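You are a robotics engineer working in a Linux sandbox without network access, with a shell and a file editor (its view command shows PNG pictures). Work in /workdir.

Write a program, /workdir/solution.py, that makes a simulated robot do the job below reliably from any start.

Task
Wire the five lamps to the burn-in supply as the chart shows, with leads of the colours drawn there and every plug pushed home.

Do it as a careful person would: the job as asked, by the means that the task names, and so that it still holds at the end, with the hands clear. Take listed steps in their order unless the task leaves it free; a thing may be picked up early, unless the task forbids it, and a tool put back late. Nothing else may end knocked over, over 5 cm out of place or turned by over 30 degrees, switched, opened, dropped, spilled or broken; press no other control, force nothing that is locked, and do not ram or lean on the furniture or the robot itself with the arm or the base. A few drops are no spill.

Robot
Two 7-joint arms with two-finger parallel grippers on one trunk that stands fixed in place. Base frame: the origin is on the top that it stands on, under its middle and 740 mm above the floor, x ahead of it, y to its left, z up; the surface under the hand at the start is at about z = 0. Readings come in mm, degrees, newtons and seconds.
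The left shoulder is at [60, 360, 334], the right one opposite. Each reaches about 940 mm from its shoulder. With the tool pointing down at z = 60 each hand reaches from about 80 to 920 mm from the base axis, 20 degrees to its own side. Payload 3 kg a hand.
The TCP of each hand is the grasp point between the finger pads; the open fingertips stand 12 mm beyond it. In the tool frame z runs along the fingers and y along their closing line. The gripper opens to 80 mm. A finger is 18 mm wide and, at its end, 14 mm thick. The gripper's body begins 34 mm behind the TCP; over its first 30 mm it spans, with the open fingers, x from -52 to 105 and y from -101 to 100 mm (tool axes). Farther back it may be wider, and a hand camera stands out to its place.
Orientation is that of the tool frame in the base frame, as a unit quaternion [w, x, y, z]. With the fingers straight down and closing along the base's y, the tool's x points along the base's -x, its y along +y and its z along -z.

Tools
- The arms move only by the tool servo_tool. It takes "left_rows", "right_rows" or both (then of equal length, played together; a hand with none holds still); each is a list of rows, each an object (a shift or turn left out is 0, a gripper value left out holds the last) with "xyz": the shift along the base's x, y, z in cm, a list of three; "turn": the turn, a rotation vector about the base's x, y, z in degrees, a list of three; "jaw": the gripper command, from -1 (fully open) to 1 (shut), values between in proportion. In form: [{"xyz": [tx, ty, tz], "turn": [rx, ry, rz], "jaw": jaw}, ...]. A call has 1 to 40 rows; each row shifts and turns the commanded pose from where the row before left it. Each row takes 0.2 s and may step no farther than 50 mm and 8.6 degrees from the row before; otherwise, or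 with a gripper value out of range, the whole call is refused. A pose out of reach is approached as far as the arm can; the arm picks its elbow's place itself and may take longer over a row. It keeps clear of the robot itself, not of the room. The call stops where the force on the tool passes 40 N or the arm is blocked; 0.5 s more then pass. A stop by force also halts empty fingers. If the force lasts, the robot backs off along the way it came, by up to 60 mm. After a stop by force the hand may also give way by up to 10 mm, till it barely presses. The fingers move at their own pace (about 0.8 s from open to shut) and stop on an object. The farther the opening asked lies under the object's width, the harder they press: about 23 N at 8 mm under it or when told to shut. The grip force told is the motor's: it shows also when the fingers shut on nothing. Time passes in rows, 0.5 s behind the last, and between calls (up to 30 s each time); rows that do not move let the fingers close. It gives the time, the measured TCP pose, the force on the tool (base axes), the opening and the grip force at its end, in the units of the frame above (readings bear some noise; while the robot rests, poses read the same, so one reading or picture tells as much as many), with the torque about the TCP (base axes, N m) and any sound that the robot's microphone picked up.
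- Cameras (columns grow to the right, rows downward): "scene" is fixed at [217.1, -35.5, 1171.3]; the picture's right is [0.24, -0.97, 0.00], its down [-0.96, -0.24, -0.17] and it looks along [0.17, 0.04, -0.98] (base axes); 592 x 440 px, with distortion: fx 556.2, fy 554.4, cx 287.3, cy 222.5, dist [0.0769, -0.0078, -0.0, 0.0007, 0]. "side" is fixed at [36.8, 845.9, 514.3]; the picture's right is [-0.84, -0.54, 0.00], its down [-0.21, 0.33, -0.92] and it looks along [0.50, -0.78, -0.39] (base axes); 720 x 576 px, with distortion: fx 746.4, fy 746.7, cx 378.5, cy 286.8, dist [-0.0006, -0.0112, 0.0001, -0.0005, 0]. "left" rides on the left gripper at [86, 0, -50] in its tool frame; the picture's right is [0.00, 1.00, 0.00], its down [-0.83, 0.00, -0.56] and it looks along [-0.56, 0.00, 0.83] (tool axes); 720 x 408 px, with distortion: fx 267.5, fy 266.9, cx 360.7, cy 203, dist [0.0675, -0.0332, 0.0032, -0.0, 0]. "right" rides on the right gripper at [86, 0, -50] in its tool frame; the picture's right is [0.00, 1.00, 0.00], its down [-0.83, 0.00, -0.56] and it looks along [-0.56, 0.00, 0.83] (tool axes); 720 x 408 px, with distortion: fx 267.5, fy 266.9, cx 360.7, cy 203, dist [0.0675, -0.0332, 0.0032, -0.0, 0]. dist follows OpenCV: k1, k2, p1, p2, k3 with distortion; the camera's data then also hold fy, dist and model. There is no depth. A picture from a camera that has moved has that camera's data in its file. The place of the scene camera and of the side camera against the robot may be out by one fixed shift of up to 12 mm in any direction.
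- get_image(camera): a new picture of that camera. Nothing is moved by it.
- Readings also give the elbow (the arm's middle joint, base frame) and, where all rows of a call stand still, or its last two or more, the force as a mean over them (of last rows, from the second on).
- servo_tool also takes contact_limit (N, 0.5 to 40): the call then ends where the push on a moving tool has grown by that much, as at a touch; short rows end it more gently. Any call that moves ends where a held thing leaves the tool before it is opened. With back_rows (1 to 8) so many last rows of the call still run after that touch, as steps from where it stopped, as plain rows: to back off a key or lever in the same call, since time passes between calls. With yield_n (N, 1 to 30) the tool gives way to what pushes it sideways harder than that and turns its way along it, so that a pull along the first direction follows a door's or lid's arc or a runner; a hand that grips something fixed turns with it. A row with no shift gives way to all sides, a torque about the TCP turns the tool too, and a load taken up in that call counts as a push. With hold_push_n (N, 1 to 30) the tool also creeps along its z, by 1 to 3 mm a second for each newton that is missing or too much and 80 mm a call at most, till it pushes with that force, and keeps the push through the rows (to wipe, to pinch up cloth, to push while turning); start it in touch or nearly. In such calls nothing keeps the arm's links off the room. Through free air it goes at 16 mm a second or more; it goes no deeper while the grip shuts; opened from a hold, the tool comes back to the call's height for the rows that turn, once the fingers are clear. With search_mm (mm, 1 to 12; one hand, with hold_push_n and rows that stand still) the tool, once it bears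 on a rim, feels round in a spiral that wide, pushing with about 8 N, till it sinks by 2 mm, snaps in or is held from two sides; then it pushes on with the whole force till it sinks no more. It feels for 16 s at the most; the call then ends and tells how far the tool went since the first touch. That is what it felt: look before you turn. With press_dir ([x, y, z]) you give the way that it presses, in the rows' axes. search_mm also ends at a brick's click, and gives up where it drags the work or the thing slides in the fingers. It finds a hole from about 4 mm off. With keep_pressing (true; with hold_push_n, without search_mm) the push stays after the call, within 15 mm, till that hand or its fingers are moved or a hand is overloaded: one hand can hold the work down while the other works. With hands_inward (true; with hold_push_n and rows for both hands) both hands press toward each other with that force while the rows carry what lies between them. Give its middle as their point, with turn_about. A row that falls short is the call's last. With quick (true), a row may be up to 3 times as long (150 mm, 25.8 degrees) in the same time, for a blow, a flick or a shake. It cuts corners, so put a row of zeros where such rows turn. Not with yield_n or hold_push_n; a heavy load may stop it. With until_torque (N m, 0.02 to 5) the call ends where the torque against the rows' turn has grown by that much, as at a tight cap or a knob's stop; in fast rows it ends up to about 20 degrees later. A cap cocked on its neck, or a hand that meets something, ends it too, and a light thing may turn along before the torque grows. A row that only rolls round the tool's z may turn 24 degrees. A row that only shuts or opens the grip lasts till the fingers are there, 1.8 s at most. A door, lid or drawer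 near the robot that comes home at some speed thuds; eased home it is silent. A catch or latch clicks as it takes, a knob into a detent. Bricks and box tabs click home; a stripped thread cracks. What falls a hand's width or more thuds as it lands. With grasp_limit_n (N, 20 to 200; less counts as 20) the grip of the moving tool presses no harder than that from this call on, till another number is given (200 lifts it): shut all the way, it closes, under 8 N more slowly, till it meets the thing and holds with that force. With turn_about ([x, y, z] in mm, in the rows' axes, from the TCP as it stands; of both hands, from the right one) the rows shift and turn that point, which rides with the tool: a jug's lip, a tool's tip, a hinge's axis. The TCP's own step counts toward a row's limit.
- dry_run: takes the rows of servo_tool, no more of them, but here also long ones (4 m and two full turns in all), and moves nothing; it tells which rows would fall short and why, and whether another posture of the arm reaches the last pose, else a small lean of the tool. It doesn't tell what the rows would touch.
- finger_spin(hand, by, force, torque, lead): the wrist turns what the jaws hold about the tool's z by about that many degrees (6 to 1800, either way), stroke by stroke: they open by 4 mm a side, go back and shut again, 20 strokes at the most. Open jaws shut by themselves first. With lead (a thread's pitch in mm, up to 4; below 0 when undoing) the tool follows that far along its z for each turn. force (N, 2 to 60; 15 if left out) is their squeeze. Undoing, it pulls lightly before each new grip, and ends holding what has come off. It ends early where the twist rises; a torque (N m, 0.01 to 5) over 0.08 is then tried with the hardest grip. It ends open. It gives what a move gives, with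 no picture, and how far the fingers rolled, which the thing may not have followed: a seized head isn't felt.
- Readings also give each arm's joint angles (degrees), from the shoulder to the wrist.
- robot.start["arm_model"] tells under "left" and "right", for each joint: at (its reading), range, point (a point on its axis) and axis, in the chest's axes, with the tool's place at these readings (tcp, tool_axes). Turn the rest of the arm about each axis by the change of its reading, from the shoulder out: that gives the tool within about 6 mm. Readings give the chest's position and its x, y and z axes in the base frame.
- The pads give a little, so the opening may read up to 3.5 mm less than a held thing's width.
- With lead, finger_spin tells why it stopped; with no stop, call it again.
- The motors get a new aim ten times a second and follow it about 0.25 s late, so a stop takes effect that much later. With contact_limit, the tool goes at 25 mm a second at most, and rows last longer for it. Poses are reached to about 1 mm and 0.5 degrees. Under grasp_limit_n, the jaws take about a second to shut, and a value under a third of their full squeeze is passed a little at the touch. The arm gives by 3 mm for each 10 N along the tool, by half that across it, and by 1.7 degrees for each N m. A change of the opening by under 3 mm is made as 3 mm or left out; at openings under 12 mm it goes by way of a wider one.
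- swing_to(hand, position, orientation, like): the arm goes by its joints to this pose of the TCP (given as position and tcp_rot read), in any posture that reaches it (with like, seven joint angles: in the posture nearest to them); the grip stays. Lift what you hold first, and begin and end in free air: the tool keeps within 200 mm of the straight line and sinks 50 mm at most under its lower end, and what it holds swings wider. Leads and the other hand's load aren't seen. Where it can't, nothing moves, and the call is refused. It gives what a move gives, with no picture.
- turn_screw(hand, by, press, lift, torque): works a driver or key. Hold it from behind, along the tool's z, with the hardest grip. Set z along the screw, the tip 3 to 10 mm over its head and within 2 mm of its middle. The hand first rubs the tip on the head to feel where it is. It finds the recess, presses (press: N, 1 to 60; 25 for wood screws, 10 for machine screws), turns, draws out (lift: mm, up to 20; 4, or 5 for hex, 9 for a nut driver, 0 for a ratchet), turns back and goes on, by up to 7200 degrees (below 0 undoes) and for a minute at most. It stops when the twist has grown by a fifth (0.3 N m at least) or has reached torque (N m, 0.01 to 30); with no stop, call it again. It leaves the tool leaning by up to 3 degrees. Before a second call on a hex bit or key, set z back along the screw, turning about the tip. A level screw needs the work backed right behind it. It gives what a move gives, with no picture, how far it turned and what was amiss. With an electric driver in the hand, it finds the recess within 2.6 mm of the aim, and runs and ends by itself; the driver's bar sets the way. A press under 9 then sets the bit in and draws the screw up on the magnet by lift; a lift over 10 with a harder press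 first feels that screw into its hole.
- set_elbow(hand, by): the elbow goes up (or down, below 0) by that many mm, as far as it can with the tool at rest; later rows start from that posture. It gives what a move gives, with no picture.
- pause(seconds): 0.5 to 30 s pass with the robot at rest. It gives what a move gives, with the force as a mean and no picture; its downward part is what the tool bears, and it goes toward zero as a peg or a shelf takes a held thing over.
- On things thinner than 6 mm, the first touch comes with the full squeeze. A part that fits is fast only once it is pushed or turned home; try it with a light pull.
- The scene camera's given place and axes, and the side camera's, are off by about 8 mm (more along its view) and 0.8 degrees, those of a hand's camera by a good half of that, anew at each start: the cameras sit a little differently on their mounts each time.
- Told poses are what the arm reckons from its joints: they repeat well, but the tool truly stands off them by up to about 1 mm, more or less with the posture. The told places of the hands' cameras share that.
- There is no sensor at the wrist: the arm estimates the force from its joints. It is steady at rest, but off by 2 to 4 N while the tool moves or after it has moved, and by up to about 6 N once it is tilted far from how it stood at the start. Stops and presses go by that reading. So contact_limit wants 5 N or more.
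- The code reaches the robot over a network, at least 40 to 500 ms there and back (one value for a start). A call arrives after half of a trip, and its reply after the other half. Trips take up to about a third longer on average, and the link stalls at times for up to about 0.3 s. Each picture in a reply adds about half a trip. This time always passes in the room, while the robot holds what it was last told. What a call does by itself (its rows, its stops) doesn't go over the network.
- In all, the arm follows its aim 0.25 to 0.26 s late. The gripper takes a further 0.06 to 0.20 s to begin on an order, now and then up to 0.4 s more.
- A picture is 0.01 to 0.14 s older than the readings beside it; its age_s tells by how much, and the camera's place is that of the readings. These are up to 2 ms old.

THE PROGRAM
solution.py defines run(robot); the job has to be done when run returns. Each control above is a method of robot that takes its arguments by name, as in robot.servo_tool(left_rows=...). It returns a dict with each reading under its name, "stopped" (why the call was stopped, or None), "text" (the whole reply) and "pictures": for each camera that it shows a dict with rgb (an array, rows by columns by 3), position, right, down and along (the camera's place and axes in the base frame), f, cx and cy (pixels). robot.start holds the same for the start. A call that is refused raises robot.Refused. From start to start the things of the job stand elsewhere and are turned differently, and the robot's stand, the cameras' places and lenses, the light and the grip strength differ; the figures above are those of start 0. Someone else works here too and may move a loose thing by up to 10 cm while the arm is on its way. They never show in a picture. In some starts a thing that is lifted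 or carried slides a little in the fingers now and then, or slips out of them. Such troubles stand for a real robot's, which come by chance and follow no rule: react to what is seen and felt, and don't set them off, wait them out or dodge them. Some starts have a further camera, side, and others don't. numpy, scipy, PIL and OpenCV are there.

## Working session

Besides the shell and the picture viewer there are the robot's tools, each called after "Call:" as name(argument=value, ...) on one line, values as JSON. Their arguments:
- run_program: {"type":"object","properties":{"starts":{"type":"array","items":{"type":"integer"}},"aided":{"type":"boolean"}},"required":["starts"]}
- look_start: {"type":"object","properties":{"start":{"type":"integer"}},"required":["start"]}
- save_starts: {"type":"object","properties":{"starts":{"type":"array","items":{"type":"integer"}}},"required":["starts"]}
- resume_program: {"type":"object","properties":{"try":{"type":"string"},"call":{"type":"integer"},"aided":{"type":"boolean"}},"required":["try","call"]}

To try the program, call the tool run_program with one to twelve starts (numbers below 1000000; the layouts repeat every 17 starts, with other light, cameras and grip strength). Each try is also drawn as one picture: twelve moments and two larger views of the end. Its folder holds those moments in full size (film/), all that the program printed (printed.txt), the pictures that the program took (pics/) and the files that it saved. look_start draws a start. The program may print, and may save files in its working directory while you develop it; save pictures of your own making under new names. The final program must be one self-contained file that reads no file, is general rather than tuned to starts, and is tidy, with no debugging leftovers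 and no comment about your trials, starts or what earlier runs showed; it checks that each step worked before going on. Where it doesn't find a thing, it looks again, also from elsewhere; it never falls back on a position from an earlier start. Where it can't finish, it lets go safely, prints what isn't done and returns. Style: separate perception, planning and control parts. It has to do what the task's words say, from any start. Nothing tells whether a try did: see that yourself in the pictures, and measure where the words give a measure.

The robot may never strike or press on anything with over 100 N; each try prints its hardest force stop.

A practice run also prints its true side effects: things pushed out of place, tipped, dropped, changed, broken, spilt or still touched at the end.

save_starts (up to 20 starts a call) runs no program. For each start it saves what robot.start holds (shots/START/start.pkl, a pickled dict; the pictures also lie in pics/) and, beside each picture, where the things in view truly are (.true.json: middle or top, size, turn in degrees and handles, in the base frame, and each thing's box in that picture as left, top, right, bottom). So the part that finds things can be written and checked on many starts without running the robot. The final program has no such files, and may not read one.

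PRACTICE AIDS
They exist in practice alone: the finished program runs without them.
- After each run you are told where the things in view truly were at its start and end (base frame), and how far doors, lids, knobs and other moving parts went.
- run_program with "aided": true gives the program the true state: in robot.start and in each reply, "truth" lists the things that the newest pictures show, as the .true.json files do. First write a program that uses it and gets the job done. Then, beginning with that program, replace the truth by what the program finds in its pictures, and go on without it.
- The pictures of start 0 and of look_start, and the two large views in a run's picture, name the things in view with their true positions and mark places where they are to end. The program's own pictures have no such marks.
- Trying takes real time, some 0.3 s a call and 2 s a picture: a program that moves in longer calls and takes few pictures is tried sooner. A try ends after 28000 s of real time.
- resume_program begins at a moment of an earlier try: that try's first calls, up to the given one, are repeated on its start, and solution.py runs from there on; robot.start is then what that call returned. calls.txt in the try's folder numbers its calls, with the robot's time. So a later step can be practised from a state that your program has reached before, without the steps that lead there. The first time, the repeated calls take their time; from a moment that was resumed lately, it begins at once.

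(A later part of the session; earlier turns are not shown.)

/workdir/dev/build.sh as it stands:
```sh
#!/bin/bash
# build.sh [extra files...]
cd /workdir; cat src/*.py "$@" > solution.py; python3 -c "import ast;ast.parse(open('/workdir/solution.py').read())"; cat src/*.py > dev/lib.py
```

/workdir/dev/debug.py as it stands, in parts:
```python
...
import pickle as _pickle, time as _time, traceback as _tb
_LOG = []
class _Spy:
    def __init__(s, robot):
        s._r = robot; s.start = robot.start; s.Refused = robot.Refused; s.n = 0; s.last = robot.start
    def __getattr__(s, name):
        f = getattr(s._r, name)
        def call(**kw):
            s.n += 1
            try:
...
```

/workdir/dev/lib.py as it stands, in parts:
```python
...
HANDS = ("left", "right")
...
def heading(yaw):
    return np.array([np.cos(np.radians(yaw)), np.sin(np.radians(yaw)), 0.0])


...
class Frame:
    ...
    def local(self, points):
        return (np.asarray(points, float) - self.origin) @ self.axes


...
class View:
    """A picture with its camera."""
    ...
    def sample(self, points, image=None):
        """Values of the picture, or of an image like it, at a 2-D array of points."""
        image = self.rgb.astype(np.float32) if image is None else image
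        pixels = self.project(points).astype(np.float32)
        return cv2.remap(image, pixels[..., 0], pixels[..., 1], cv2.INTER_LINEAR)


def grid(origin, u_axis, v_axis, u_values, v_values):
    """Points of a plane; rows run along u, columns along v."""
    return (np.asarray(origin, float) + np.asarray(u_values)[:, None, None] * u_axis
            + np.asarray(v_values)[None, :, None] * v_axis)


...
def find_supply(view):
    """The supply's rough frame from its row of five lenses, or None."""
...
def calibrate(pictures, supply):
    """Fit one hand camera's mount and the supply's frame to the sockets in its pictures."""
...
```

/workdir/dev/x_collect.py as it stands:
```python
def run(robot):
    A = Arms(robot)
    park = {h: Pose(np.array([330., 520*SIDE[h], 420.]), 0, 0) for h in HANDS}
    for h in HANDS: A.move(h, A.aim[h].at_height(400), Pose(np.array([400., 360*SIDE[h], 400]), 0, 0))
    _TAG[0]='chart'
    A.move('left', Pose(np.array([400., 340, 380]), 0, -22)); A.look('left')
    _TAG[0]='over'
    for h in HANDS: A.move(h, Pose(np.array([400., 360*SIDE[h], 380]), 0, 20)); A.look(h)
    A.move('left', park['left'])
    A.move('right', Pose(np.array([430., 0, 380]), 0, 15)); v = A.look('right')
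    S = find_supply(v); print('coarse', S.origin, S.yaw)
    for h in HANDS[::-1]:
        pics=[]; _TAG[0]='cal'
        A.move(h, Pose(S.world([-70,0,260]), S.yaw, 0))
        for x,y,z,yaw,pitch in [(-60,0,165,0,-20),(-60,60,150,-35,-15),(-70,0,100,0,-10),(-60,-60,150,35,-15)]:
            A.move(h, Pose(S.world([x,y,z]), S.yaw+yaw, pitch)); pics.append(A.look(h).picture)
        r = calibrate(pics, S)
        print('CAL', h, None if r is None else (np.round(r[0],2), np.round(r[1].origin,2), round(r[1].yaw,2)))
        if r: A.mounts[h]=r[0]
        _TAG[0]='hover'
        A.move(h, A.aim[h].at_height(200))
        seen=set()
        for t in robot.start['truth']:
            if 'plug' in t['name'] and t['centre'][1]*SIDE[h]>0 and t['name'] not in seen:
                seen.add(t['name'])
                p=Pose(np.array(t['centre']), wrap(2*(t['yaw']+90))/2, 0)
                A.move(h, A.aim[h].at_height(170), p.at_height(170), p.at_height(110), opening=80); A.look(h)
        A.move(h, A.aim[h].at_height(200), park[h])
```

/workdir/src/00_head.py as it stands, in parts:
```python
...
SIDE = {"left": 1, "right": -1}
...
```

View /workdir/v/a.png

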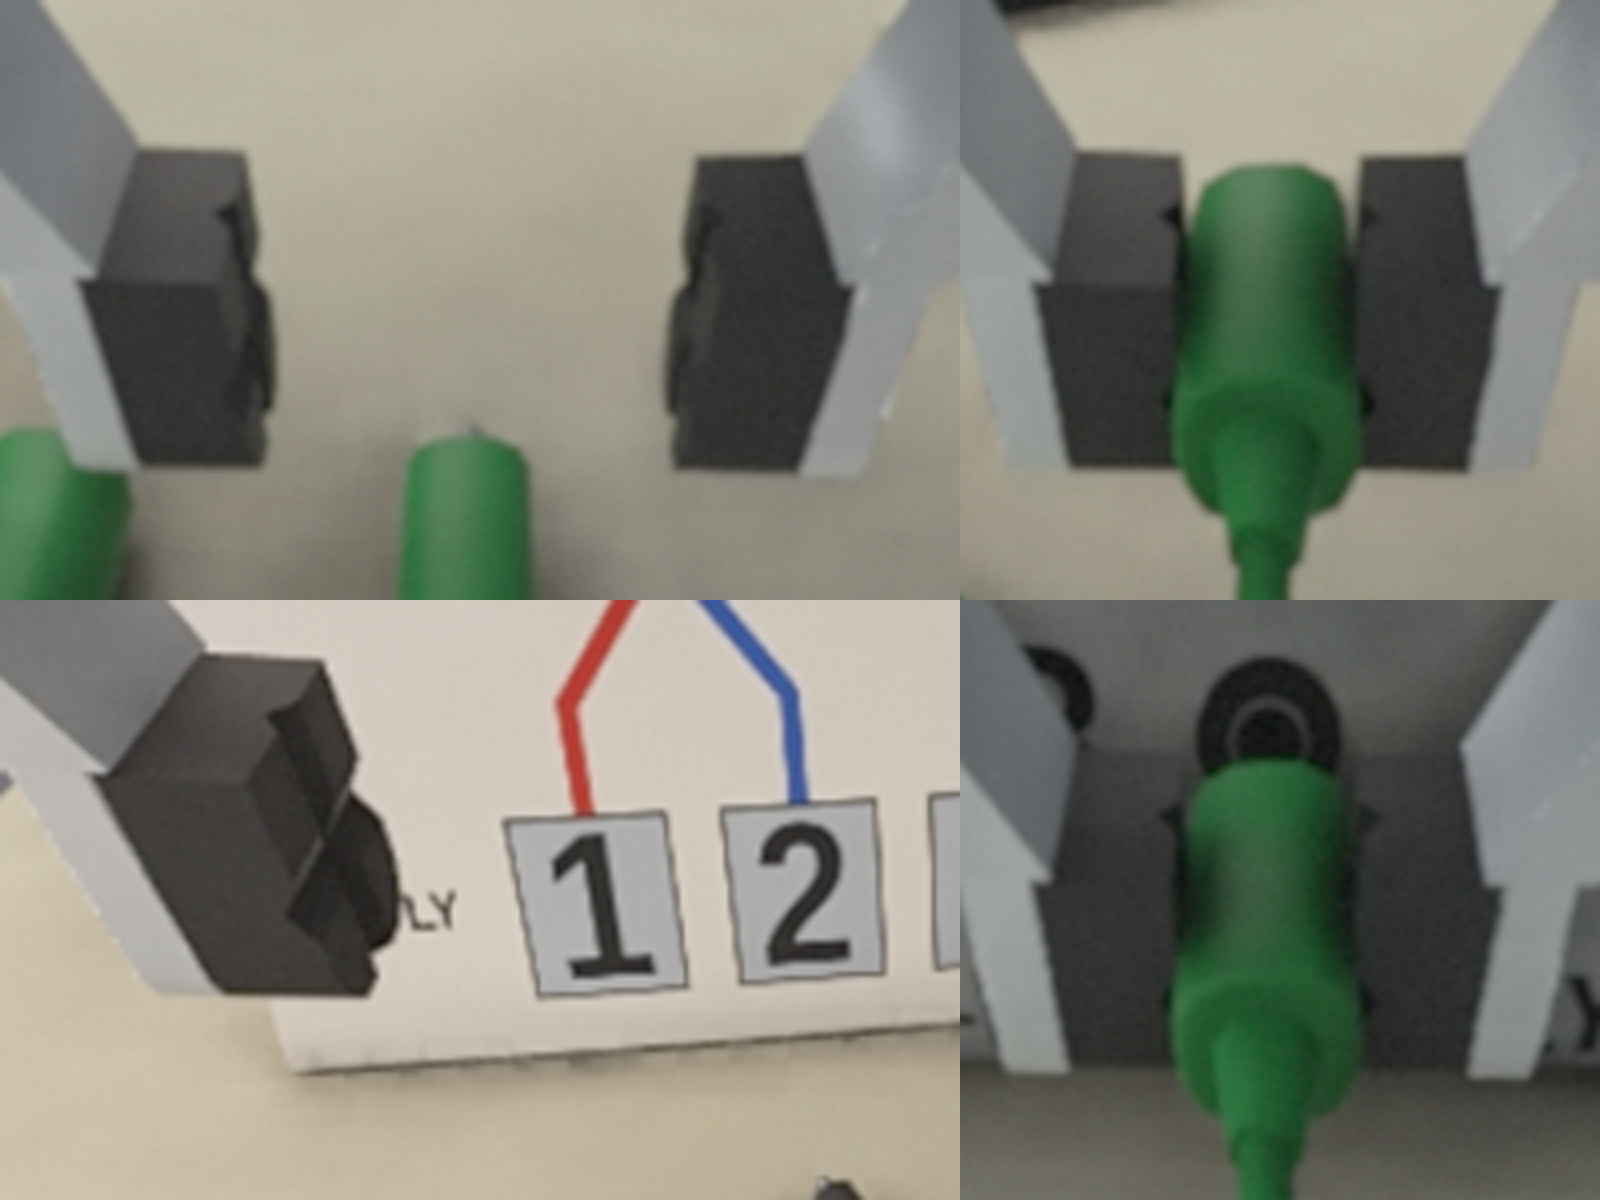

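```bash
cd /workdir; python3 - <<'EOF'
s=open('dev/debug.py').read()
s=s.replace("_LOG = []\n","""_LOG = []
import builtins as _b
_F = []
def print(*a, **k):
    if not _F: _F.append(open('log.txt', 'w'))
    _b.print(*a, file=_F[0], flush=True)
    if a and not str(a[0]).startswith(' '): _b.print(*a)
""")
open('dev/debug.py','w').write(s)
s=open('dev/x_collect.py').read()
s=s.replace("[(-60,0,165,0,-20),(-60,60,150,-35,-15),(-70,0,100,0,-10),(-60,-60,150,35,-15)]","[(-50,0,175,0,-15),(-40,70*SIDE[h],150,-35*SIDE[h],-10),(-55,0,90,0,0),(-50,-60*SIDE[h],150,10*SIDE[h],-10)]")
s=s.replace("print('coarse'","print(' coarse'").replace("print('CAL'","print(' CAL'")
open('dev/x_collect.py','w').write(s)
EOF
dev/build.sh dev/x_collect.py dev/debug.py
```

```text
(no output)
```

Call:
run_program(starts=[1,2,3,4,5,8,9,10,11,14,15,16], aided=true)

```text
start 1: the program ran to its end; ended at 58 s after 43 calls; force stops 0; side effects: none; picture: runs/006_start1/film.png
truly, at the start (base frame, mm): red lead middle [338.0, 140.0, 3.0]; red plug middle [441.0, 202.0, 7.0], turned -70.0 degrees; red plug middle [457.0, 160.0, 7.0], turned -70.0 degrees; blue lead middle [284.0, 329.0, 3.0]; blue plug middle [402.0, 310.0, 7.0], turned -110.0 degrees; blue plug middle [387.0, 268.0, 7.0], turned -110.0 degrees; green lead middle [449.0, -272.0, 3.0]; green plug middle [572.0, -262.0, 7.0], turned -109.0 degrees; green plug middle [558.0, -304.0, 7.0], turned -109.0 degrees; black lead middle [310.0, 426.0, 3.0]; black plug middle [430.0, 439.0, 7.0], turned -94.0 degrees; black plug middle [426.0, 395.0, 7.0], turned -94.0 degrees; orange lead middle [311.0, -394.0, 3.0]; orange plug middle [431.0, -395.0, 7.0], turned -101.0 degrees; orange plug middle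 [423.0, -439.0, 7.0], turned -101.0 degrees; wiring chart middle [670.0, 254.0, 133.0], turned -79.0 degrees
truly, at the end (base frame, mm): red lead middle [338.0, 140.0, 3.0]; red plug middle [441.0, 202.0, 7.0], turned -70.0 degrees; red plug middle [457.0, 160.0, 7.0], turned -70.0 degrees; blue lead middle [284.0, 329.0, 3.0]; blue plug middle [402.0, 310.0, 7.0], turned -110.0 degrees; blue plug middle [387.0, 268.0, 7.0], turned -110.0 degrees; green lead middle [449.0, -272.0, 3.0]; green plug middle [572.0, -262.0, 7.0], turned -109.0 degrees; green plug middle [558.0, -304.0, 7.0], turned -109.0 degrees; black lead middle [310.0, 426.0, 3.0]; black plug middle [430.0, 439.0, 7.0], turned -94.0 degrees; black plug middle [426.0, 395.0, 7.0], turned -94.0 degrees; orange lead middle [311.0, -394.0, 3.0]; orange plug middle [431.0, -395.0, 7.0], turned -101.0 degrees; orange plug middle [423.0, -439.0, 7.0], turned -101.0 degrees
real time 34 cpu 3

start 2: the program ran to its end; ended at 64 s after 43 calls; force stops 0; side effects: none; picture: runs/006_start2/film.png
truly, at the start (base frame, mm): red lead middle [364.0, 205.0, 4.0]; red plug middle [478.0, 152.0, 7.0], turned -126.0 degrees; red plug middle [441.0, 120.0, 7.0], turned -120.0 degrees; blue lead middle [335.0, 246.0, 3.0]; blue plug middle [456.0, 246.0, 7.0], turned -103.0 degrees; blue plug middle [446.0, 203.0, 7.0], turned -102.0 degrees; green lead middle [287.0, -396.0, 3.0]; green plug middle [390.0, -333.0, 7.0], turned -69.0 degrees; green plug middle [405.0, -375.0, 7.0], turned -69.0 degrees; black lead middle [361.0, 330.0, 3.0]; black plug middle [470.0, 379.0, 7.0], turned -76.0 degrees; black plug middle [482.0, 337.0, 7.0], turned -76.0 degrees; orange lead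 middle [458.0, -387.0, 5.0]; orange plug middle [567.0, -431.0, 7.0], turned -123.0 degrees; orange plug middle [542.0, -467.0, 7.0], turned -124.0 degrees; wiring chart middle [650.0, 360.0, 133.0], turned -85.0 degrees
truly, at the end (base frame, mm): red lead middle [364.0, 205.0, 4.0]; red plug middle [478.0, 152.0, 7.0], turned -126.0 degrees; red plug middle [441.0, 120.0, 7.0], turned -120.0 degrees; blue lead middle [335.0, 246.0, 3.0]; blue plug middle [456.0, 246.0, 7.0], turned -103.0 degrees; blue plug middle [446.0, 203.0, 7.0], turned -102.0 degrees; green lead middle [287.0, -396.0, 3.0]; green plug middle [390.0, -333.0, 7.0], turned -69.0 degrees; green plug middle [405.0, -375.0, 7.0], turned -69.0 degrees; black lead middle [361.0, 330.0, 3.0]; black plug middle [470.0, 379.0, 7.0], turned -76.0 degrees; black plug middle [482.0, 337.0, 7.0], turned -76.0 degrees; orange lead middle [458.0, -387.0, 5.0]; orange plug middle [567.0, -431.0, 7.0], turned -123.0 degrees; orange plug middle [542.0, -467.0, 7.0], turned -124.0 degrees
real time 37 cpu 2

start 3: the program ran to its end; ended at 81 s after 43 calls; force stops 0; side effects: none; picture: runs/006_start3/film.png
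truly, at the start (base frame, mm): red lead middle [343.0, 215.0, 3.0]; red plug middle [463.0, 217.0, 7.0], turned -100.0 degrees; red plug middle [456.0, 174.0, 7.0], turned -100.0 degrees; blue lead middle [276.0, 349.0, 4.0]; blue plug middle [391.0, 314.0, 7.0], turned -115.0 degrees; blue plug middle [370.0, 275.0, 7.0], turned -118.0 degrees; green lead middle [296.0, -266.0, 3.0]; green plug middle [415.0, -283.0, 7.0], turned -108.0 degrees; green plug middle [401.0, -324.0, 7.0], turned -108.0 degrees; black lead middle [266.0, 380.0, 6.0]; black plug middle [373.0, 432.0, 7.0], turned -75.0 degrees; black plug middle [389.0, 380.0, 7.0], turned -84.0 degrees; orange lead middle [401.0, -374.0, 3.0]; orange plug middle [521.0, -364.0, 7.0], turned -96.0 degrees; orange plug middle [516.0, -408.0, 7.0], turned -96.0 degrees; wiring chart middle [659.0, 351.0, 133.0], turned -79.0 degrees
truly, at the end (base frame, mm): red lead middle [343.0, 215.0, 3.0]; red plug middle [463.0, 217.0, 7.0], turned -100.0 degrees; red plug middle [456.0, 174.0, 7.0], turned -100.0 degrees; blue lead middle [276.0, 349.0, 4.0]; blue plug middle [391.0, 314.0, 7.0], turned -115.0 degrees; blue plug middle [370.0, 275.0, 7.0], turned -118.0 degrees; green lead middle [296.0, -266.0, 3.0]; green plug middle [415.0, -283.0, 7.0], turned -108.0 degrees; green plug middle [401.0, -324.0, 7.0], turned -108.0 degrees; black lead middle [266.0, 380.0, 6.0]; black plug middle [373.0, 432.0, 7.0], turned -75.0 degrees; black plug middle [389.0, 380.0, 7.0], turned -84.0 degrees; orange lead middle [401.0, -374.0, 3.0]; orange plug middle [521.0, -364.0, 7.0], turned -96.0 degrees; orange plug middle [516.0, -408.0, 7.0], turned -96.0 degrees
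real time 37 cpu 2

start 4: the program ran to its end; ended at 77 s after 43 calls; force stops 0; side effects: none; picture: runs/006_start4/film.png
truly, at the start (base frame, mm): red lead middle [217.0, 60.0, 3.0]; red plug middle [327.0, 107.0, 7.0], turned -77.0 degrees; red plug middle [337.0, 64.0, 7.0], turned -77.0 degrees; blue lead middle [410.0, 280.0, 3.0]; blue plug middle [524.0, 318.0, 7.0], turned -82.0 degrees; blue plug middle [530.0, 274.0, 7.0], turned -82.0 degrees; green lead middle [373.0, -334.0, 4.0]; green plug middle [472.0, -268.0, 7.0], turned -60.0 degrees; green plug middle [489.0, -303.0, 7.0], turned -68.0 degrees; black lead middle [398.0, 497.0, 3.0]; black plug middle [510.0, 452.0, 7.0], turned -123.0 degrees; black plug middle [486.0, 415.0, 7.0], turned -123.0 degrees; orange lead middle [318.0, -392.0, 4.0]; orange plug middle [440.0, -396.0, 7.0], turned -99.0 degrees; orange plug middle [427.0, -443.0, 7.0], turned -105.0 degrees; wiring chart middle [701.0, 306.0, 133.0], turned -86.0 degrees
truly, at the end (base frame, mm): red lead middle [217.0, 60.0, 3.0]; red plug middle [327.0, 107.0, 7.0], turned -77.0 degrees; red plug middle [337.0, 64.0, 7.0], turned -77.0 degrees; blue lead middle [410.0, 280.0, 3.0]; blue plug middle [524.0, 318.0, 7.0], turned -82.0 degrees; blue plug middle [530.0, 274.0, 7.0], turned -82.0 degrees; green lead middle [373.0, -334.0, 4.0]; green plug middle [472.0, -268.0, 7.0], turned -60.0 degrees; green plug middle [489.0, -303.0, 7.0], turned -68.0 degrees; black lead middle [398.0, 497.0, 3.0]; black plug middle [510.0, 452.0, 7.0], turned -123.0 degrees; black plug middle [486.0, 415.0, 7.0], turned -123.0 degrees; orange lead middle [318.0, -392.0, 4.0]; orange plug middle [440.0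, -396.0, 7.0], turned -99.0 degrees; orange plug middle [427.0, -443.0, 7.0], turned -105.0 degrees
real time 40 cpu 2

start 5: the program ran to its end; ended at 65 s after 43 calls; force stops 0; side effects: none; picture: runs/006_start5/film.png
truly, at the start (base frame, mm): red lead middle [237.0, 158.0, 3.0]; red plug middle [337.0, 224.0, 7.0], turned -67.0 degrees; red plug middle [354.0, 184.0, 7.0], turned -67.0 degrees; blue lead middle [280.0, 302.0, 3.0]; blue plug middle [399.0, 314.0, 7.0], turned -95.0 degrees; blue plug middle [396.0, 270.0, 7.0], turned -95.0 degrees; green lead middle [325.0, -279.0, 3.0]; green plug middle [447.0, -266.0, 7.0], turned -106.0 degrees; green plug middle [435.0, -308.0, 7.0], turned -107.0 degrees; black lead middle [293.0, 432.0, 3.0]; black plug middle [413.0, 443.0, 7.0], turned -95.0 degrees; black plug middle [409.0, 400.0, 7.0], turned -95.0 degrees; orange lead middle [306.0, -379.0, 3.0]; orange plug middle [426.0, -387.0, 7.0], turned -104.0 degrees; orange plug middle [415.0, -430.0, 7.0], turned -104.0 degrees; wiring chart middle [597.0, 272.0, 133.0], turned -82.0 degrees
truly, at the end (base frame, mm): red lead middle [237.0, 158.0, 3.0]; red plug middle [337.0, 224.0, 7.0], turned -67.0 degrees; red plug middle [354.0, 184.0, 7.0], turned -67.0 degrees; blue lead middle [280.0, 302.0, 3.0]; blue plug middle [399.0, 314.0, 7.0], turned -95.0 degrees; blue plug middle [396.0, 270.0, 7.0], turned -95.0 degrees; green lead middle [325.0, -279.0, 3.0]; green plug middle [447.0, -266.0, 7.0], turned -106.0 degrees; green plug middle [435.0, -308.0, 7.0], turned -107.0 degrees; black lead middle [293.0, 432.0, 3.0]; black plug middle [413.0, 443.0, 7.0], turned -95.0 degrees; black plug middle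 [409.0, 400.0, 7.0], turned -95.0 degrees; orange lead middle [306.0, -379.0, 3.0]; orange plug middle [426.0, -387.0, 7.0], turned -104.0 degrees; orange plug middle [415.0, -430.0, 7.0], turned -104.0 degrees
real time 36 cpu 2

start 8: the program ran to its end; ended at 62 s after 43 calls; force stops 0; side effects: none; picture: runs/006_start8/film.png
truly, at the start (base frame, mm): red lead middle [228.0, 95.0, 3.0]; red plug middle [306.0, 187.0, 7.0], turned -51.0 degrees; red plug middle [334.0, 152.0, 7.0], turned -51.0 degrees; blue lead middle [297.0, 226.0, 3.0]; blue plug middle [395.0, 296.0, 7.0], turned -65.0 degrees; blue plug middle [413.0, 256.0, 7.0], turned -65.0 degrees; green lead middle [459.0, -267.0, 3.0]; green plug middle [583.0, -268.0, 7.0], turned -122.0 degrees; green plug middle [559.0, -306.0, 7.0], turned -122.0 degrees; black lead middle [263.0, 437.0, 3.0]; black plug middle [380.0, 406.0, 7.0], turned -116.0 degrees; black plug middle [361.0, 366.0, 7.0], turned -116.0 degrees; orange lead middle [323.0, -461.0, 3.0]; orange plug middle [430.0, -407.0, 7.0], turned -74.0 degrees; orange plug middle [443.0, -449.0, 7.0], turned -74.0 degrees; wiring chart middle [690.0, 354.0, 133.0], turned -97.0 degrees
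truly, at the end (base frame, mm): red lead middle [228.0, 95.0, 3.0]; red plug middle [306.0, 187.0, 7.0], turned -51.0 degrees; red plug middle [334.0, 152.0, 7.0], turned -51.0 degrees; blue lead middle [297.0, 226.0, 3.0]; blue plug middle [395.0, 296.0, 7.0], turned -65.0 degrees; blue plug middle [413.0, 256.0, 7.0], turned -65.0 degrees; green lead middle [459.0, -267.0, 3.0]; green plug middle [583.0, -268.0, 7.0], turned -122.0 degrees; green plug middle [559.0, -306.0, 7.0], turned -122.0 degrees; black lead middle [263.0, 437.0, 3.0]; black plug middle [380.0, 406.0, 7.0], turned -116.0 degrees; black plug middle [361.0, 366.0, 7.0], turned -116.0 degrees; orange lead middle [323.0, -461.0, 3.0]; orange plug middle [430.0, -407.0, 7.0], turned -74.0 degrees; orange plug middle [443.0, -449.0, 7.0], turned -74.0 degrees
real time 38 cpu 2

start 9: the program ran to its end; ended at 62 s after 43 calls; force stops 0; side effects: none; picture: runs/006_start9/film.png
truly, at the start (base frame, mm): red lead middle [311.0, 131.0, 3.0]; red plug middle [429.0, 106.0, 7.0], turned -112.0 degrees; red plug middle [412.0, 66.0, 7.0], turned -112.0 degrees; blue lead middle [253.0, 204.0, 3.0]; blue plug middle [369.0, 231.0, 7.0], turned -87.0 degrees; blue plug middle [372.0, 188.0, 7.0], turned -90.0 degrees; green lead middle [429.0, -466.0, 3.0]; green plug middle [525.0, -466.0, 7.0], turned -68.0 degrees; green plug middle [542.0, -506.0, 7.0], turned -68.0 degrees; black lead middle [252.0, 275.0, 3.0]; black plug middle [366.0, 313.0, 7.0], turned -82.0 degrees; black plug middle [372.0, 270.0, 7.0], turned -82.0 degrees; orange lead middle [329.0, -526.0, 3.0]; orange plug middle [444.0, -489.0, 7.0], turned -83.0 degrees; orange plug middle [449.0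, -533.0, 7.0], turned -83.0 degrees; wiring chart middle [636.0, 228.0, 133.0], turned -81.0 degrees
truly, at the end (base frame, mm): red lead middle [311.0, 131.0, 3.0]; red plug middle [429.0, 106.0, 7.0], turned -112.0 degrees; red plug middle [412.0, 66.0, 7.0], turned -112.0 degrees; blue lead middle [253.0, 204.0, 3.0]; blue plug middle [369.0, 231.0, 7.0], turned -87.0 degrees; blue plug middle [372.0, 188.0, 7.0], turned -90.0 degrees; green lead middle [429.0, -466.0, 3.0]; green plug middle [525.0, -466.0, 7.0], turned -68.0 degrees; green plug middle [542.0, -506.0, 7.0], turned -68.0 degrees; black lead middle [252.0, 275.0, 3.0]; black plug middle [366.0, 313.0, 7.0], turned -82.0 degrees; black plug middle [372.0, 270.0, 7.0], turned -82.0 degrees; orange lead middle [329.0, -526.0, 3.0]; orange plug middle [444.0, -489.0, 7.0], turned -83.0 degrees; orange plug middle [449.0, -533.0, 7.0], turned -83.0 degrees
real time 37 cpu 2

start 10: the program ran to its end; ended at 78 s after 43 calls; force stops 0; side effects: none; picture: runs/006_start10/film.png
truly, at the start (base frame, mm): red lead middle [407.0, 240.0, 3.0]; red plug middle [520.0, 290.0, 7.0], turned -87.0 degrees; red plug middle [522.0, 246.0, 7.0], turned -87.0 degrees; blue lead middle [280.0, 275.0, 4.0]; blue plug middle [387.0, 329.0, 7.0], turned -70.0 degrees; blue plug middle [400.0, 288.0, 7.0], turned -74.0 degrees; green lead middle [463.0, -309.0, 3.0]; green plug middle [582.0, -328.0, 7.0], turned -110.0 degrees; green plug middle [567.0, -370.0, 7.0], turned -110.0 degrees; black lead middle [340.0, 352.0, 3.0]; black plug middle [433.0, 428.0, 7.0], turned -61.0 degrees; black plug middle [455.0, 390.0, 7.0], turned -61.0 degrees; orange lead middle [374.0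, -275.0, 4.0]; orange plug middle [491.0, -314.0, 7.0], turned -128.0 degrees; orange plug middle [464.0, -348.0, 7.0], turned -128.0 degrees; wiring chart middle [692.0, 317.0, 133.0], turned -96.0 degrees
truly, at the end (base frame, mm): red lead middle [407.0, 240.0, 3.0]; red plug middle [520.0, 290.0, 7.0], turned -87.0 degrees; red plug middle [522.0, 246.0, 7.0], turned -87.0 degrees; blue lead middle [280.0, 275.0, 4.0]; blue plug middle [387.0, 329.0, 7.0], turned -70.0 degrees; blue plug middle [400.0, 288.0, 7.0], turned -74.0 degrees; green lead middle [463.0, -309.0, 3.0]; green plug middle [582.0, -328.0, 7.0], turned -110.0 degrees; green plug middle [567.0, -370.0, 7.0], turned -110.0 degrees; black lead middle [340.0, 352.0, 3.0]; black plug middle [433.0, 428.0, 7.0], turned -61.0 degrees; black plug middle [455.0, 390.0, 7.0], turned -61.0 degrees; orange lead middle [374.0, -275.0, 4.0]; orange plug middle [491.0, -314.0, 7.0], turned -128.0 degrees; orange plug middle [464.0, -348.0, 7.0], turned -128.0 degrees
real time 39 cpu 3

start 11: the program ran to its end; ended at 70 s after 43 calls; force stops 0; side effects: none; picture: runs/006_start11/film.png
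truly, at the start (base frame, mm): red lead middle [257.0, 167.0, 4.0]; red plug middle [361.0, 226.0, 7.0], turned -74.0 degrees; red plug middle [373.0, 184.0, 7.0], turned -74.0 degrees; blue lead middle [168.0, 155.0, 3.0]; blue plug middle [279.0, 199.0, 7.0], turned -79.0 degrees; blue plug middle [288.0, 155.0, 7.0], turned -79.0 degrees; green lead middle [314.0, -265.0, 4.0]; green plug middle [421.0, -290.0, 7.0], turned -123.0 degrees; green plug middle [420.0, -336.0, 7.0], turned -119.0 degrees; black lead middle [355.0, 253.0, 3.0]; black plug middle [448.0, 278.0, 7.0], turned -53.0 degrees; black plug middle [475.0, 243.0, 7.0], turned -53.0 degrees; orange lead middle [372.0, -308.0, 3.0]; orange plug middle [483.0, -355.0, 7.0], turned -124.0 degrees; orange plug middle [458.0, -391.0, 7.0], turned -123.0 degrees; wiring chart middle [636.0, 306.0, 133.0], turned -86.0 degrees
truly, at the end (base frame, mm): red lead middle [257.0, 167.0, 4.0]; red plug middle [361.0, 226.0, 7.0], turned -74.0 degrees; red plug middle [373.0, 184.0, 7.0], turned -74.0 degrees; blue lead middle [168.0, 155.0, 3.0]; blue plug middle [279.0, 199.0, 7.0], turned -79.0 degrees; blue plug middle [288.0, 155.0, 7.0], turned -79.0 degrees; green lead middle [314.0, -265.0, 4.0]; green plug middle [421.0, -290.0, 7.0], turned -123.0 degrees; green plug middle [420.0, -336.0, 7.0], turned -119.0 degrees; black lead middle [355.0, 253.0, 3.0]; black plug middle [448.0, 278.0, 7.0], turned -53.0 degrees; black plug middle [475.0, 243.0, 7.0], turned -53.0 degrees; orange lead middle [372.0, -308.0, 3.0]; orange plug middle [483.0, -355.0, 7.0], turned -124.0 degrees; orange plug middle [458.0, -391.0, 7.0], turned -123.0 degrees
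real time 38 cpu 2

start 14: the program ran to its end; ended at 65 s after 43 calls; force stops 0; side effects: none; picture: runs/006_start14/film.png
truly, at the start (base frame, mm): red lead middle [335.0, 313.0, 3.0]; red plug middle [445.0, 264.0, 7.0], turned -125.0 degrees; red plug middle [420.0, 228.0, 7.0], turned -125.0 degrees; blue lead middle [408.0, 245.0, 5.0]; blue plug middle [518.0, 285.0, 7.0], turned -78.0 degrees; blue plug middle [527.0, 242.0, 7.0], turned -78.0 degrees; green lead middle [477.0, -281.0, 3.0]; green plug middle [596.0, -264.0, 7.0], turned -92.0 degrees; green plug middle [595.0, -308.0, 7.0], turned -92.0 degrees; black lead middle [283.0, 386.0, 4.0]; black plug middle [371.0, 468.0, 7.0], turned -58.0 degrees; black plug middle [395.0, 430.0, 7.0], turned -57.0 degrees; orange lead middle [322.0, -423.0, 3.0]; orange plug middle [426.0, -362.0, 7.0], turned -69.0 degrees; orange plug middle [441.0, -403.0, 7.0], turned -70.0 degrees; wiring chart middle [671.0, 432.0, 133.0], turned -92.0 degrees
truly, at the end (base frame, mm): red lead middle [335.0, 313.0, 3.0]; red plug middle [445.0, 264.0, 7.0], turned -125.0 degrees; red plug middle [420.0, 228.0, 7.0], turned -125.0 degrees; blue lead middle [408.0, 245.0, 5.0]; blue plug middle [518.0, 285.0, 7.0], turned -78.0 degrees; blue plug middle [527.0, 242.0, 7.0], turned -78.0 degrees; green lead middle [477.0, -281.0, 3.0]; green plug middle [596.0, -264.0, 7.0], turned -92.0 degrees; green plug middle [595.0, -308.0, 7.0], turned -92.0 degrees; black lead middle [283.0, 386.0, 4.0]; black plug middle [371.0, 468.0, 7.0], turned -58.0 degrees; black plug middle [395.0, 430.0, 7.0], turned -57.0 degrees; orange lead middle [322.0, -423.0, 3.0]; orange plug middle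 [426.0, -362.0, 7.0], turned -69.0 degrees; orange plug middle [441.0, -403.0, 7.0], turned -70.0 degrees
real time 37 cpu 3

start 15: the program ran to its end; ended at 74 s after 43 calls; force stops 0; side effects: none; picture: runs/006_start15/film.png
truly, at the start (base frame, mm): red lead middle [282.0, 126.0, 4.0]; red plug middle [406.0, 101.0, 7.0], turned -113.0 degrees; red plug middle [374.0, 59.0, 7.0], turned -107.0 degrees; blue lead middle [262.0, 157.0, 3.0]; blue plug middle [378.0, 189.0, 7.0], turned -85.0 degrees; blue plug middle [381.0, 144.0, 7.0], turned -87.0 degrees; green lead middle [386.0, -461.0, 4.0]; green plug middle [493.0, -421.0, 7.0], turned -73.0 degrees; green plug middle [506.0, -463.0, 7.0], turned -73.0 degrees; black lead middle [288.0, 360.0, 3.0]; black plug middle [408.0, 356.0, 7.0], turned -102.0 degrees; black plug middle [398.0, 313.0, 7.0], turned -103.0 degrees; orange lead middle [305.0, -431.0, 3.0]; orange plug middle [425.0, -434.0, 7.0], turned -102.0 degrees; orange plug middle [416.0, -477.0, 7.0], turned -102.0 degrees; wiring chart middle [553.0, 274.0, 133.0], turned -93.0 degrees
truly, at the end (base frame, mm): red lead middle [282.0, 126.0, 4.0]; red plug middle [406.0, 101.0, 7.0], turned -113.0 degrees; red plug middle [374.0, 59.0, 7.0], turned -107.0 degrees; blue lead middle [262.0, 157.0, 3.0]; blue plug middle [378.0, 189.0, 7.0], turned -85.0 degrees; blue plug middle [381.0, 144.0, 7.0], turned -87.0 degrees; green lead middle [386.0, -461.0, 4.0]; green plug middle [493.0, -421.0, 7.0], turned -73.0 degrees; green plug middle [506.0, -463.0, 7.0], turned -73.0 degrees; black lead middle [288.0, 360.0, 3.0]; black plug middle [408.0, 356.0, 7.0], turned -102.0 degrees; black plug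 middle [398.0, 313.0, 7.0], turned -103.0 degrees; orange lead middle [305.0, -431.0, 3.0]; orange plug middle [425.0, -434.0, 7.0], turned -102.0 degrees; orange plug middle [416.0, -477.0, 7.0], turned -102.0 degrees
real time 40 cpu 3

start 16: the program ran to its end; ended at 63 s after 43 calls; force stops 0; side effects: none; picture: runs/006_start16/film.png
truly, at the start (base frame, mm): red lead middle [258.0, 314.0, 4.0]; red plug middle [378.0, 321.0, 7.0], turned -95.0 degrees; red plug middle [373.0, 277.0, 7.0], turned -97.0 degrees; blue lead middle [270.0, 358.0, 4.0]; blue plug middle [377.0, 402.0, 7.0], turned -80.0 degrees; blue plug middle [394.0, 364.0, 7.0], turned -84.0 degrees; green lead middle [461.0, -145.0, 6.0]; green plug middle [584.0, -142.0, 7.0], turned -118.0 degrees; green plug middle [563.0, -181.0, 7.0], turned -118.0 degrees; black lead middle [325.0, 491.0, 3.0]; black plug middle [442.0, 516.0, 7.0], turned -89.0 degrees; black plug middle [443.0, 472.0, 7.0], turned -89.0 degrees; orange lead middle [373.0, -175.0, 3.0]; orange plug middle [496.0, -186.0, 7.0], turned -120.0 degrees; orange plug middle [474.0, -224.0, 7.0], turned -120.0 degrees; wiring chart middle [658.0, 514.0, 133.0], turned -79.0 degrees
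truly, at the end (base frame, mm): red lead middle [258.0, 314.0, 4.0]; red plug middle [378.0, 321.0, 7.0], turned -95.0 degrees; red plug middle [373.0, 277.0, 7.0], turned -97.0 degrees; blue lead middle [270.0, 358.0, 4.0]; blue plug middle [377.0, 402.0, 7.0], turned -80.0 degrees; blue plug middle [394.0, 364.0, 7.0], turned -84.0 degrees; green lead middle [461.0, -145.0, 6.0]; green plug middle [584.0, -142.0, 7.0], turned -118.0 degrees; green plug middle [563.0, -181.0, 7.0], turned -118.0 degrees; black lead middle [325.0, 491.0, 3.0]; black plug middle [442.0, 516.0, 7.0], turned -89.0 degrees; black plug middle [443.0, 472.0, 7.0], turned -89.0 degrees; orange lead middle [373.0, -175.0, 3.0]; orange plug middle [496.0, -186.0, 7.0], turned -120.0 degrees; orange plug middle [474.0, -224.0, 7.0], turned -120.0 degrees
real time 38 cpu 3
```

```bash
cd /workdir; for i in 1 2 3 4 5 8 9 10 11 14 15 16; do echo -n "$i: "; grep -E 'coarse|CAL' runs/006_start$i/log.txt | sed -E 's/array|np.float64|[][()]//g; s/ +/ /g' | tr '\n' '|'; echo; done; grep -h -E 'short|stopped' runs/006*/log.txt | cut -c1-330 | head -8
cat > dev/shots.py <<'EOF'
import pickle,cv2,numpy as np
def load(run):
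    L=pickle.load(open(f'/workdir/runs/{run}/shots.pkl','rb'))
    for s in L: s['pic']['rgb']=cv2.imdecode(s['pic'].pop('png'),1)
    return L
def tile(ims,cols):
    H=max(i.shape[0] for i in ims);W=max(i.shape[1] for i in ims)
    ims=[cv2.copyMakeBorder(i,0,H-i.shape[0],0,W-i.shape[1],0) for i in ims]
    while len(ims)%cols: ims.append(ims[0]*0)
    return np.vstack([np.hstack(ims[i:i+cols]) for i in range(0,len(ims),cols)])
def save(f,im): cv2.imwrite('/workdir/v/'+f,np.clip(im,0,255).astype(np.uint8)[...,::-1])
RUNS=[f'006_start{i}' for i in (1,2,3,4,5,8,9,10,11,14,15,16)]
EOF
cd dev; cat > t4.py <<'EOF'
from lib import *; from shots import *
ims=[];cal={}
for r in RUNS+['005_start0']:
    L=load(r); S=find_supply(View(L[3]['pic'])); m={}
    for h in HANDS:
        m[h],S2=calibrate([s['pic'] for s in L if s['tag']=='cal' and s['cam']==h],S)
    cal[r]=(m,S2.origin,S2.yaw)
    G=grid([0,0,3],heading(0),heading(90),np.arange(700,80,-2.),np.arange(650,-650,-2.))
    a=View(L[1]['pic'],m['left']).sample(G);b=View(L[2]['pic'],m['right']).sample(G)
    im=np.where((G[...,1]>S2.origin[1])[...,None],a,b).astype(np.uint8).copy()
    cv2.putText(im,r[9:],(5,25),0,.8,(255,255,0),2); ims.append(im)
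    P=np.array([S2.local(t['centre'])[:2] for t in L[1]['truth'] if t['name'] in('red plug','green plug')]); print(r,np.round(np.c_[P[:,0],np.abs(P[:,1])-172]).astype(int).tolist())
pickle.dump(cal,open('cal.pkl','wb'))
save('a.png',tile(ims[:12],3))
EOF
python3 t4.py
```

```text
1:  coarse 383.01660123 -45.9023123 0. 1.0| CAL right -5.37, 1.68, -5.76, 0.09, -0.04, 0.38, 379.02, -51.23, 0. , 0.24| CAL left 1.48, 2.14, -1.36, -0.54, 0.01, 0.33, 380.36, -51.45, 0. , -0.22|
2:  coarse 379. -104. 0. 0.0| CAL right 6.7 , 1.59, -4.53, -0.48, 0.01, 0.42, 379.57, -100.06, 0. , -0.2| CAL left -5.74, -4.16, -8. , -0.57, 0.13, 0.01, 378.17, -98.66, 0. , -0.02|
3:  coarse 385. -54. 0. 0.0| CAL right 4.75, 0.93, 1.03, 0.24, -0.17, 0.45, 380. , -50.63, 0. , -0.51| CAL left 0.97, 3.57, 7.1 , 0.03, -0.24, 0.37, 380.28, -49.55, 0. , -0.52|
4:  coarse 383. -50. 0. 0.0| CAL right 5.28, 1.5 , 0.33, 0.09, -0.57, -0.09, 380.11, -48.99, 0. , -0.04| CAL left -4.95, -2.12, -3.18, -0.43, 0.28, 0.06, 380.02, -51.43, 0. , 0.06|
5:  coarse 333. -46. 0. 0.0| CAL right 2.41, 1.55, -9.13, 0.05, -0.32, 0.09, 329.32, -49.51, 0. , -0.41| CAL left 2.06, 3.95, -3.25, 0.43, -0.26, 0.13, 330.29, -51.25, 0. , -0.15|
8:  coarse 379. -46. 0. 0.0| CAL right -0.77, 1.18, 9.42, -0.5 , -0.4 , 0.25, 378.93, -49.96, 0. , -0.22| CAL left -1.32, -2.44, 8.95, -0.31, 0.36, 0.3 , 379.68, -50.89, 0. , -0.01|
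9:  coarse 333. -148. 0. 0.0| CAL right -0.27, 4.87, 1.54, 0.21, 0.08, -0.03, 331.04, -152.05, 0. , 0.54| CAL left 4.17, 1.47, 4.28, -0.35, -0.33, 0.26, 329.15, -149.03, 0. , -0.13|
10:  coarse 385. -52. 0. 0.0| CAL right 5.32, -0.51, 0.82, 0.05, -0.3 , -0.11, 380.38, -48.86, 0. , -0.25| CAL left -2.54, 2.32, -0.86, -0.44, -0.03, -0.01, 379.44, -48.68, 0. , -0.31|
11:  coarse 335. -48. 0. 0.0| CAL right 6.35, 1.33, -0.48, 0.27, -0.84, 0.24, 329.73, -48.85, 0. , -0.38| CAL left -4.04, -2.76, -1.84, -0.3 , -0.17, 0. , 330.43, -49.49, 0. , -0.29|
14:  coarse 387. 0. 0. 0.0| CAL right 1.63, -6.96, 10.71, -0.75, 0.04, 0.11, 3.7967e+02, 3.1000e-01, 0.0000e+00, -0.0| CAL left 1.08, -1.72, 5.63, -0.38, 0.3 , -0.09, 378.51, 0.41, 0. , -0.09|
15:  coarse 335. -138. 0. 0.0| CAL right -6.59, 0.05, -3.29, -0.06, -0.24, -0.15, 329.79, -149.8 , 0. , -0.18| CAL left 1.07, -4.61, -3.37, 0.41, 0.6 , -0.27, 330.45, -149. , 0. , 0.0|
16:  coarse 385. 46. 0. 0.0| CAL right 3.05, -1.38, -4.97, -0.22, 0.1 , 0.12, 380.3 , 51.03, 0. , -0.3| CAL left -5.19, -1.93, 1.4 , 0.27, 0.49, -0.59, 381.33, 48.41, 0. , 0.57|
  #15 servo r t=25 p=[291.1, -172.5, 161.9] F=[-1.2, -1.4, -0.7] w=79.9 j=[-13, -86, 85, 174, 90, 76, -26] right hand out of reach, approached as far as the arm can: row 3 (row 3: joint 4 at its end (1 is at the shoulder); short by 7.0 mm and 3.0 degrees)
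  #15 servo r t=22 p=[286.5, -168.0, 167.6] F=[-0.2, -0.8, 1.2] w=80.0 j=[-11, -92, 86, 174, 90, 80, -16] right hand out of reach, approached as far as the arm can: row 2 (row 2: joint 4 at its end (1 is at the shoulder); short by 8.0 mm and 4.0 degrees)
  #17 servo r t=24 p=[272.6, -102.9, 112.3] F=[-0.8, 0.0, 0.8] w=80.0 j=[-21, -79, 94, 159, 84, 76, 23] right hand out of reach, approached as far as the arm can: row 5 (row 5: the arm would meet the robot's body; short by 7.0 mm and 3.0 degrees)
006_start1 [[63, 81], [79, 39], [192, 40], [178, 82]]
006_start2 [[98, 80], [61, 48], [11, 61], [26, 103]]
006_start3 [[81, 96], [74, 53], [37, 60], [23, 101]]
006_start4 [[-53, -16], [-43, -59], [92, 47], [109, 82]]
006_start5 [[6, 102], [23, 62], [119, 44], [108, 86]]
006_start8 [[-74, 65], [-46, 30], [205, 45], [181, 83]]
006_start9 [[100, 85], [83, 45], [191, 144], [208, 184]]
006_start10 [[138, 167], [140, 123], [203, 106], [188, 148]]
006_start11 [[29, 103], [42, 61], [93, 69], [92, 115]]
006_start14 [[65, 92], [40, 56], [216, 92], [215, 136]]
006_start15 [[75, 79], [44, 37], [164, 99], [177, 141]]
006_start16 [[-4, 98], [-8, 54], [205, 20], [184, 59]]
005_start0 [[-36, 70], [-31, 26], [90, 68], [92, 112]]
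```

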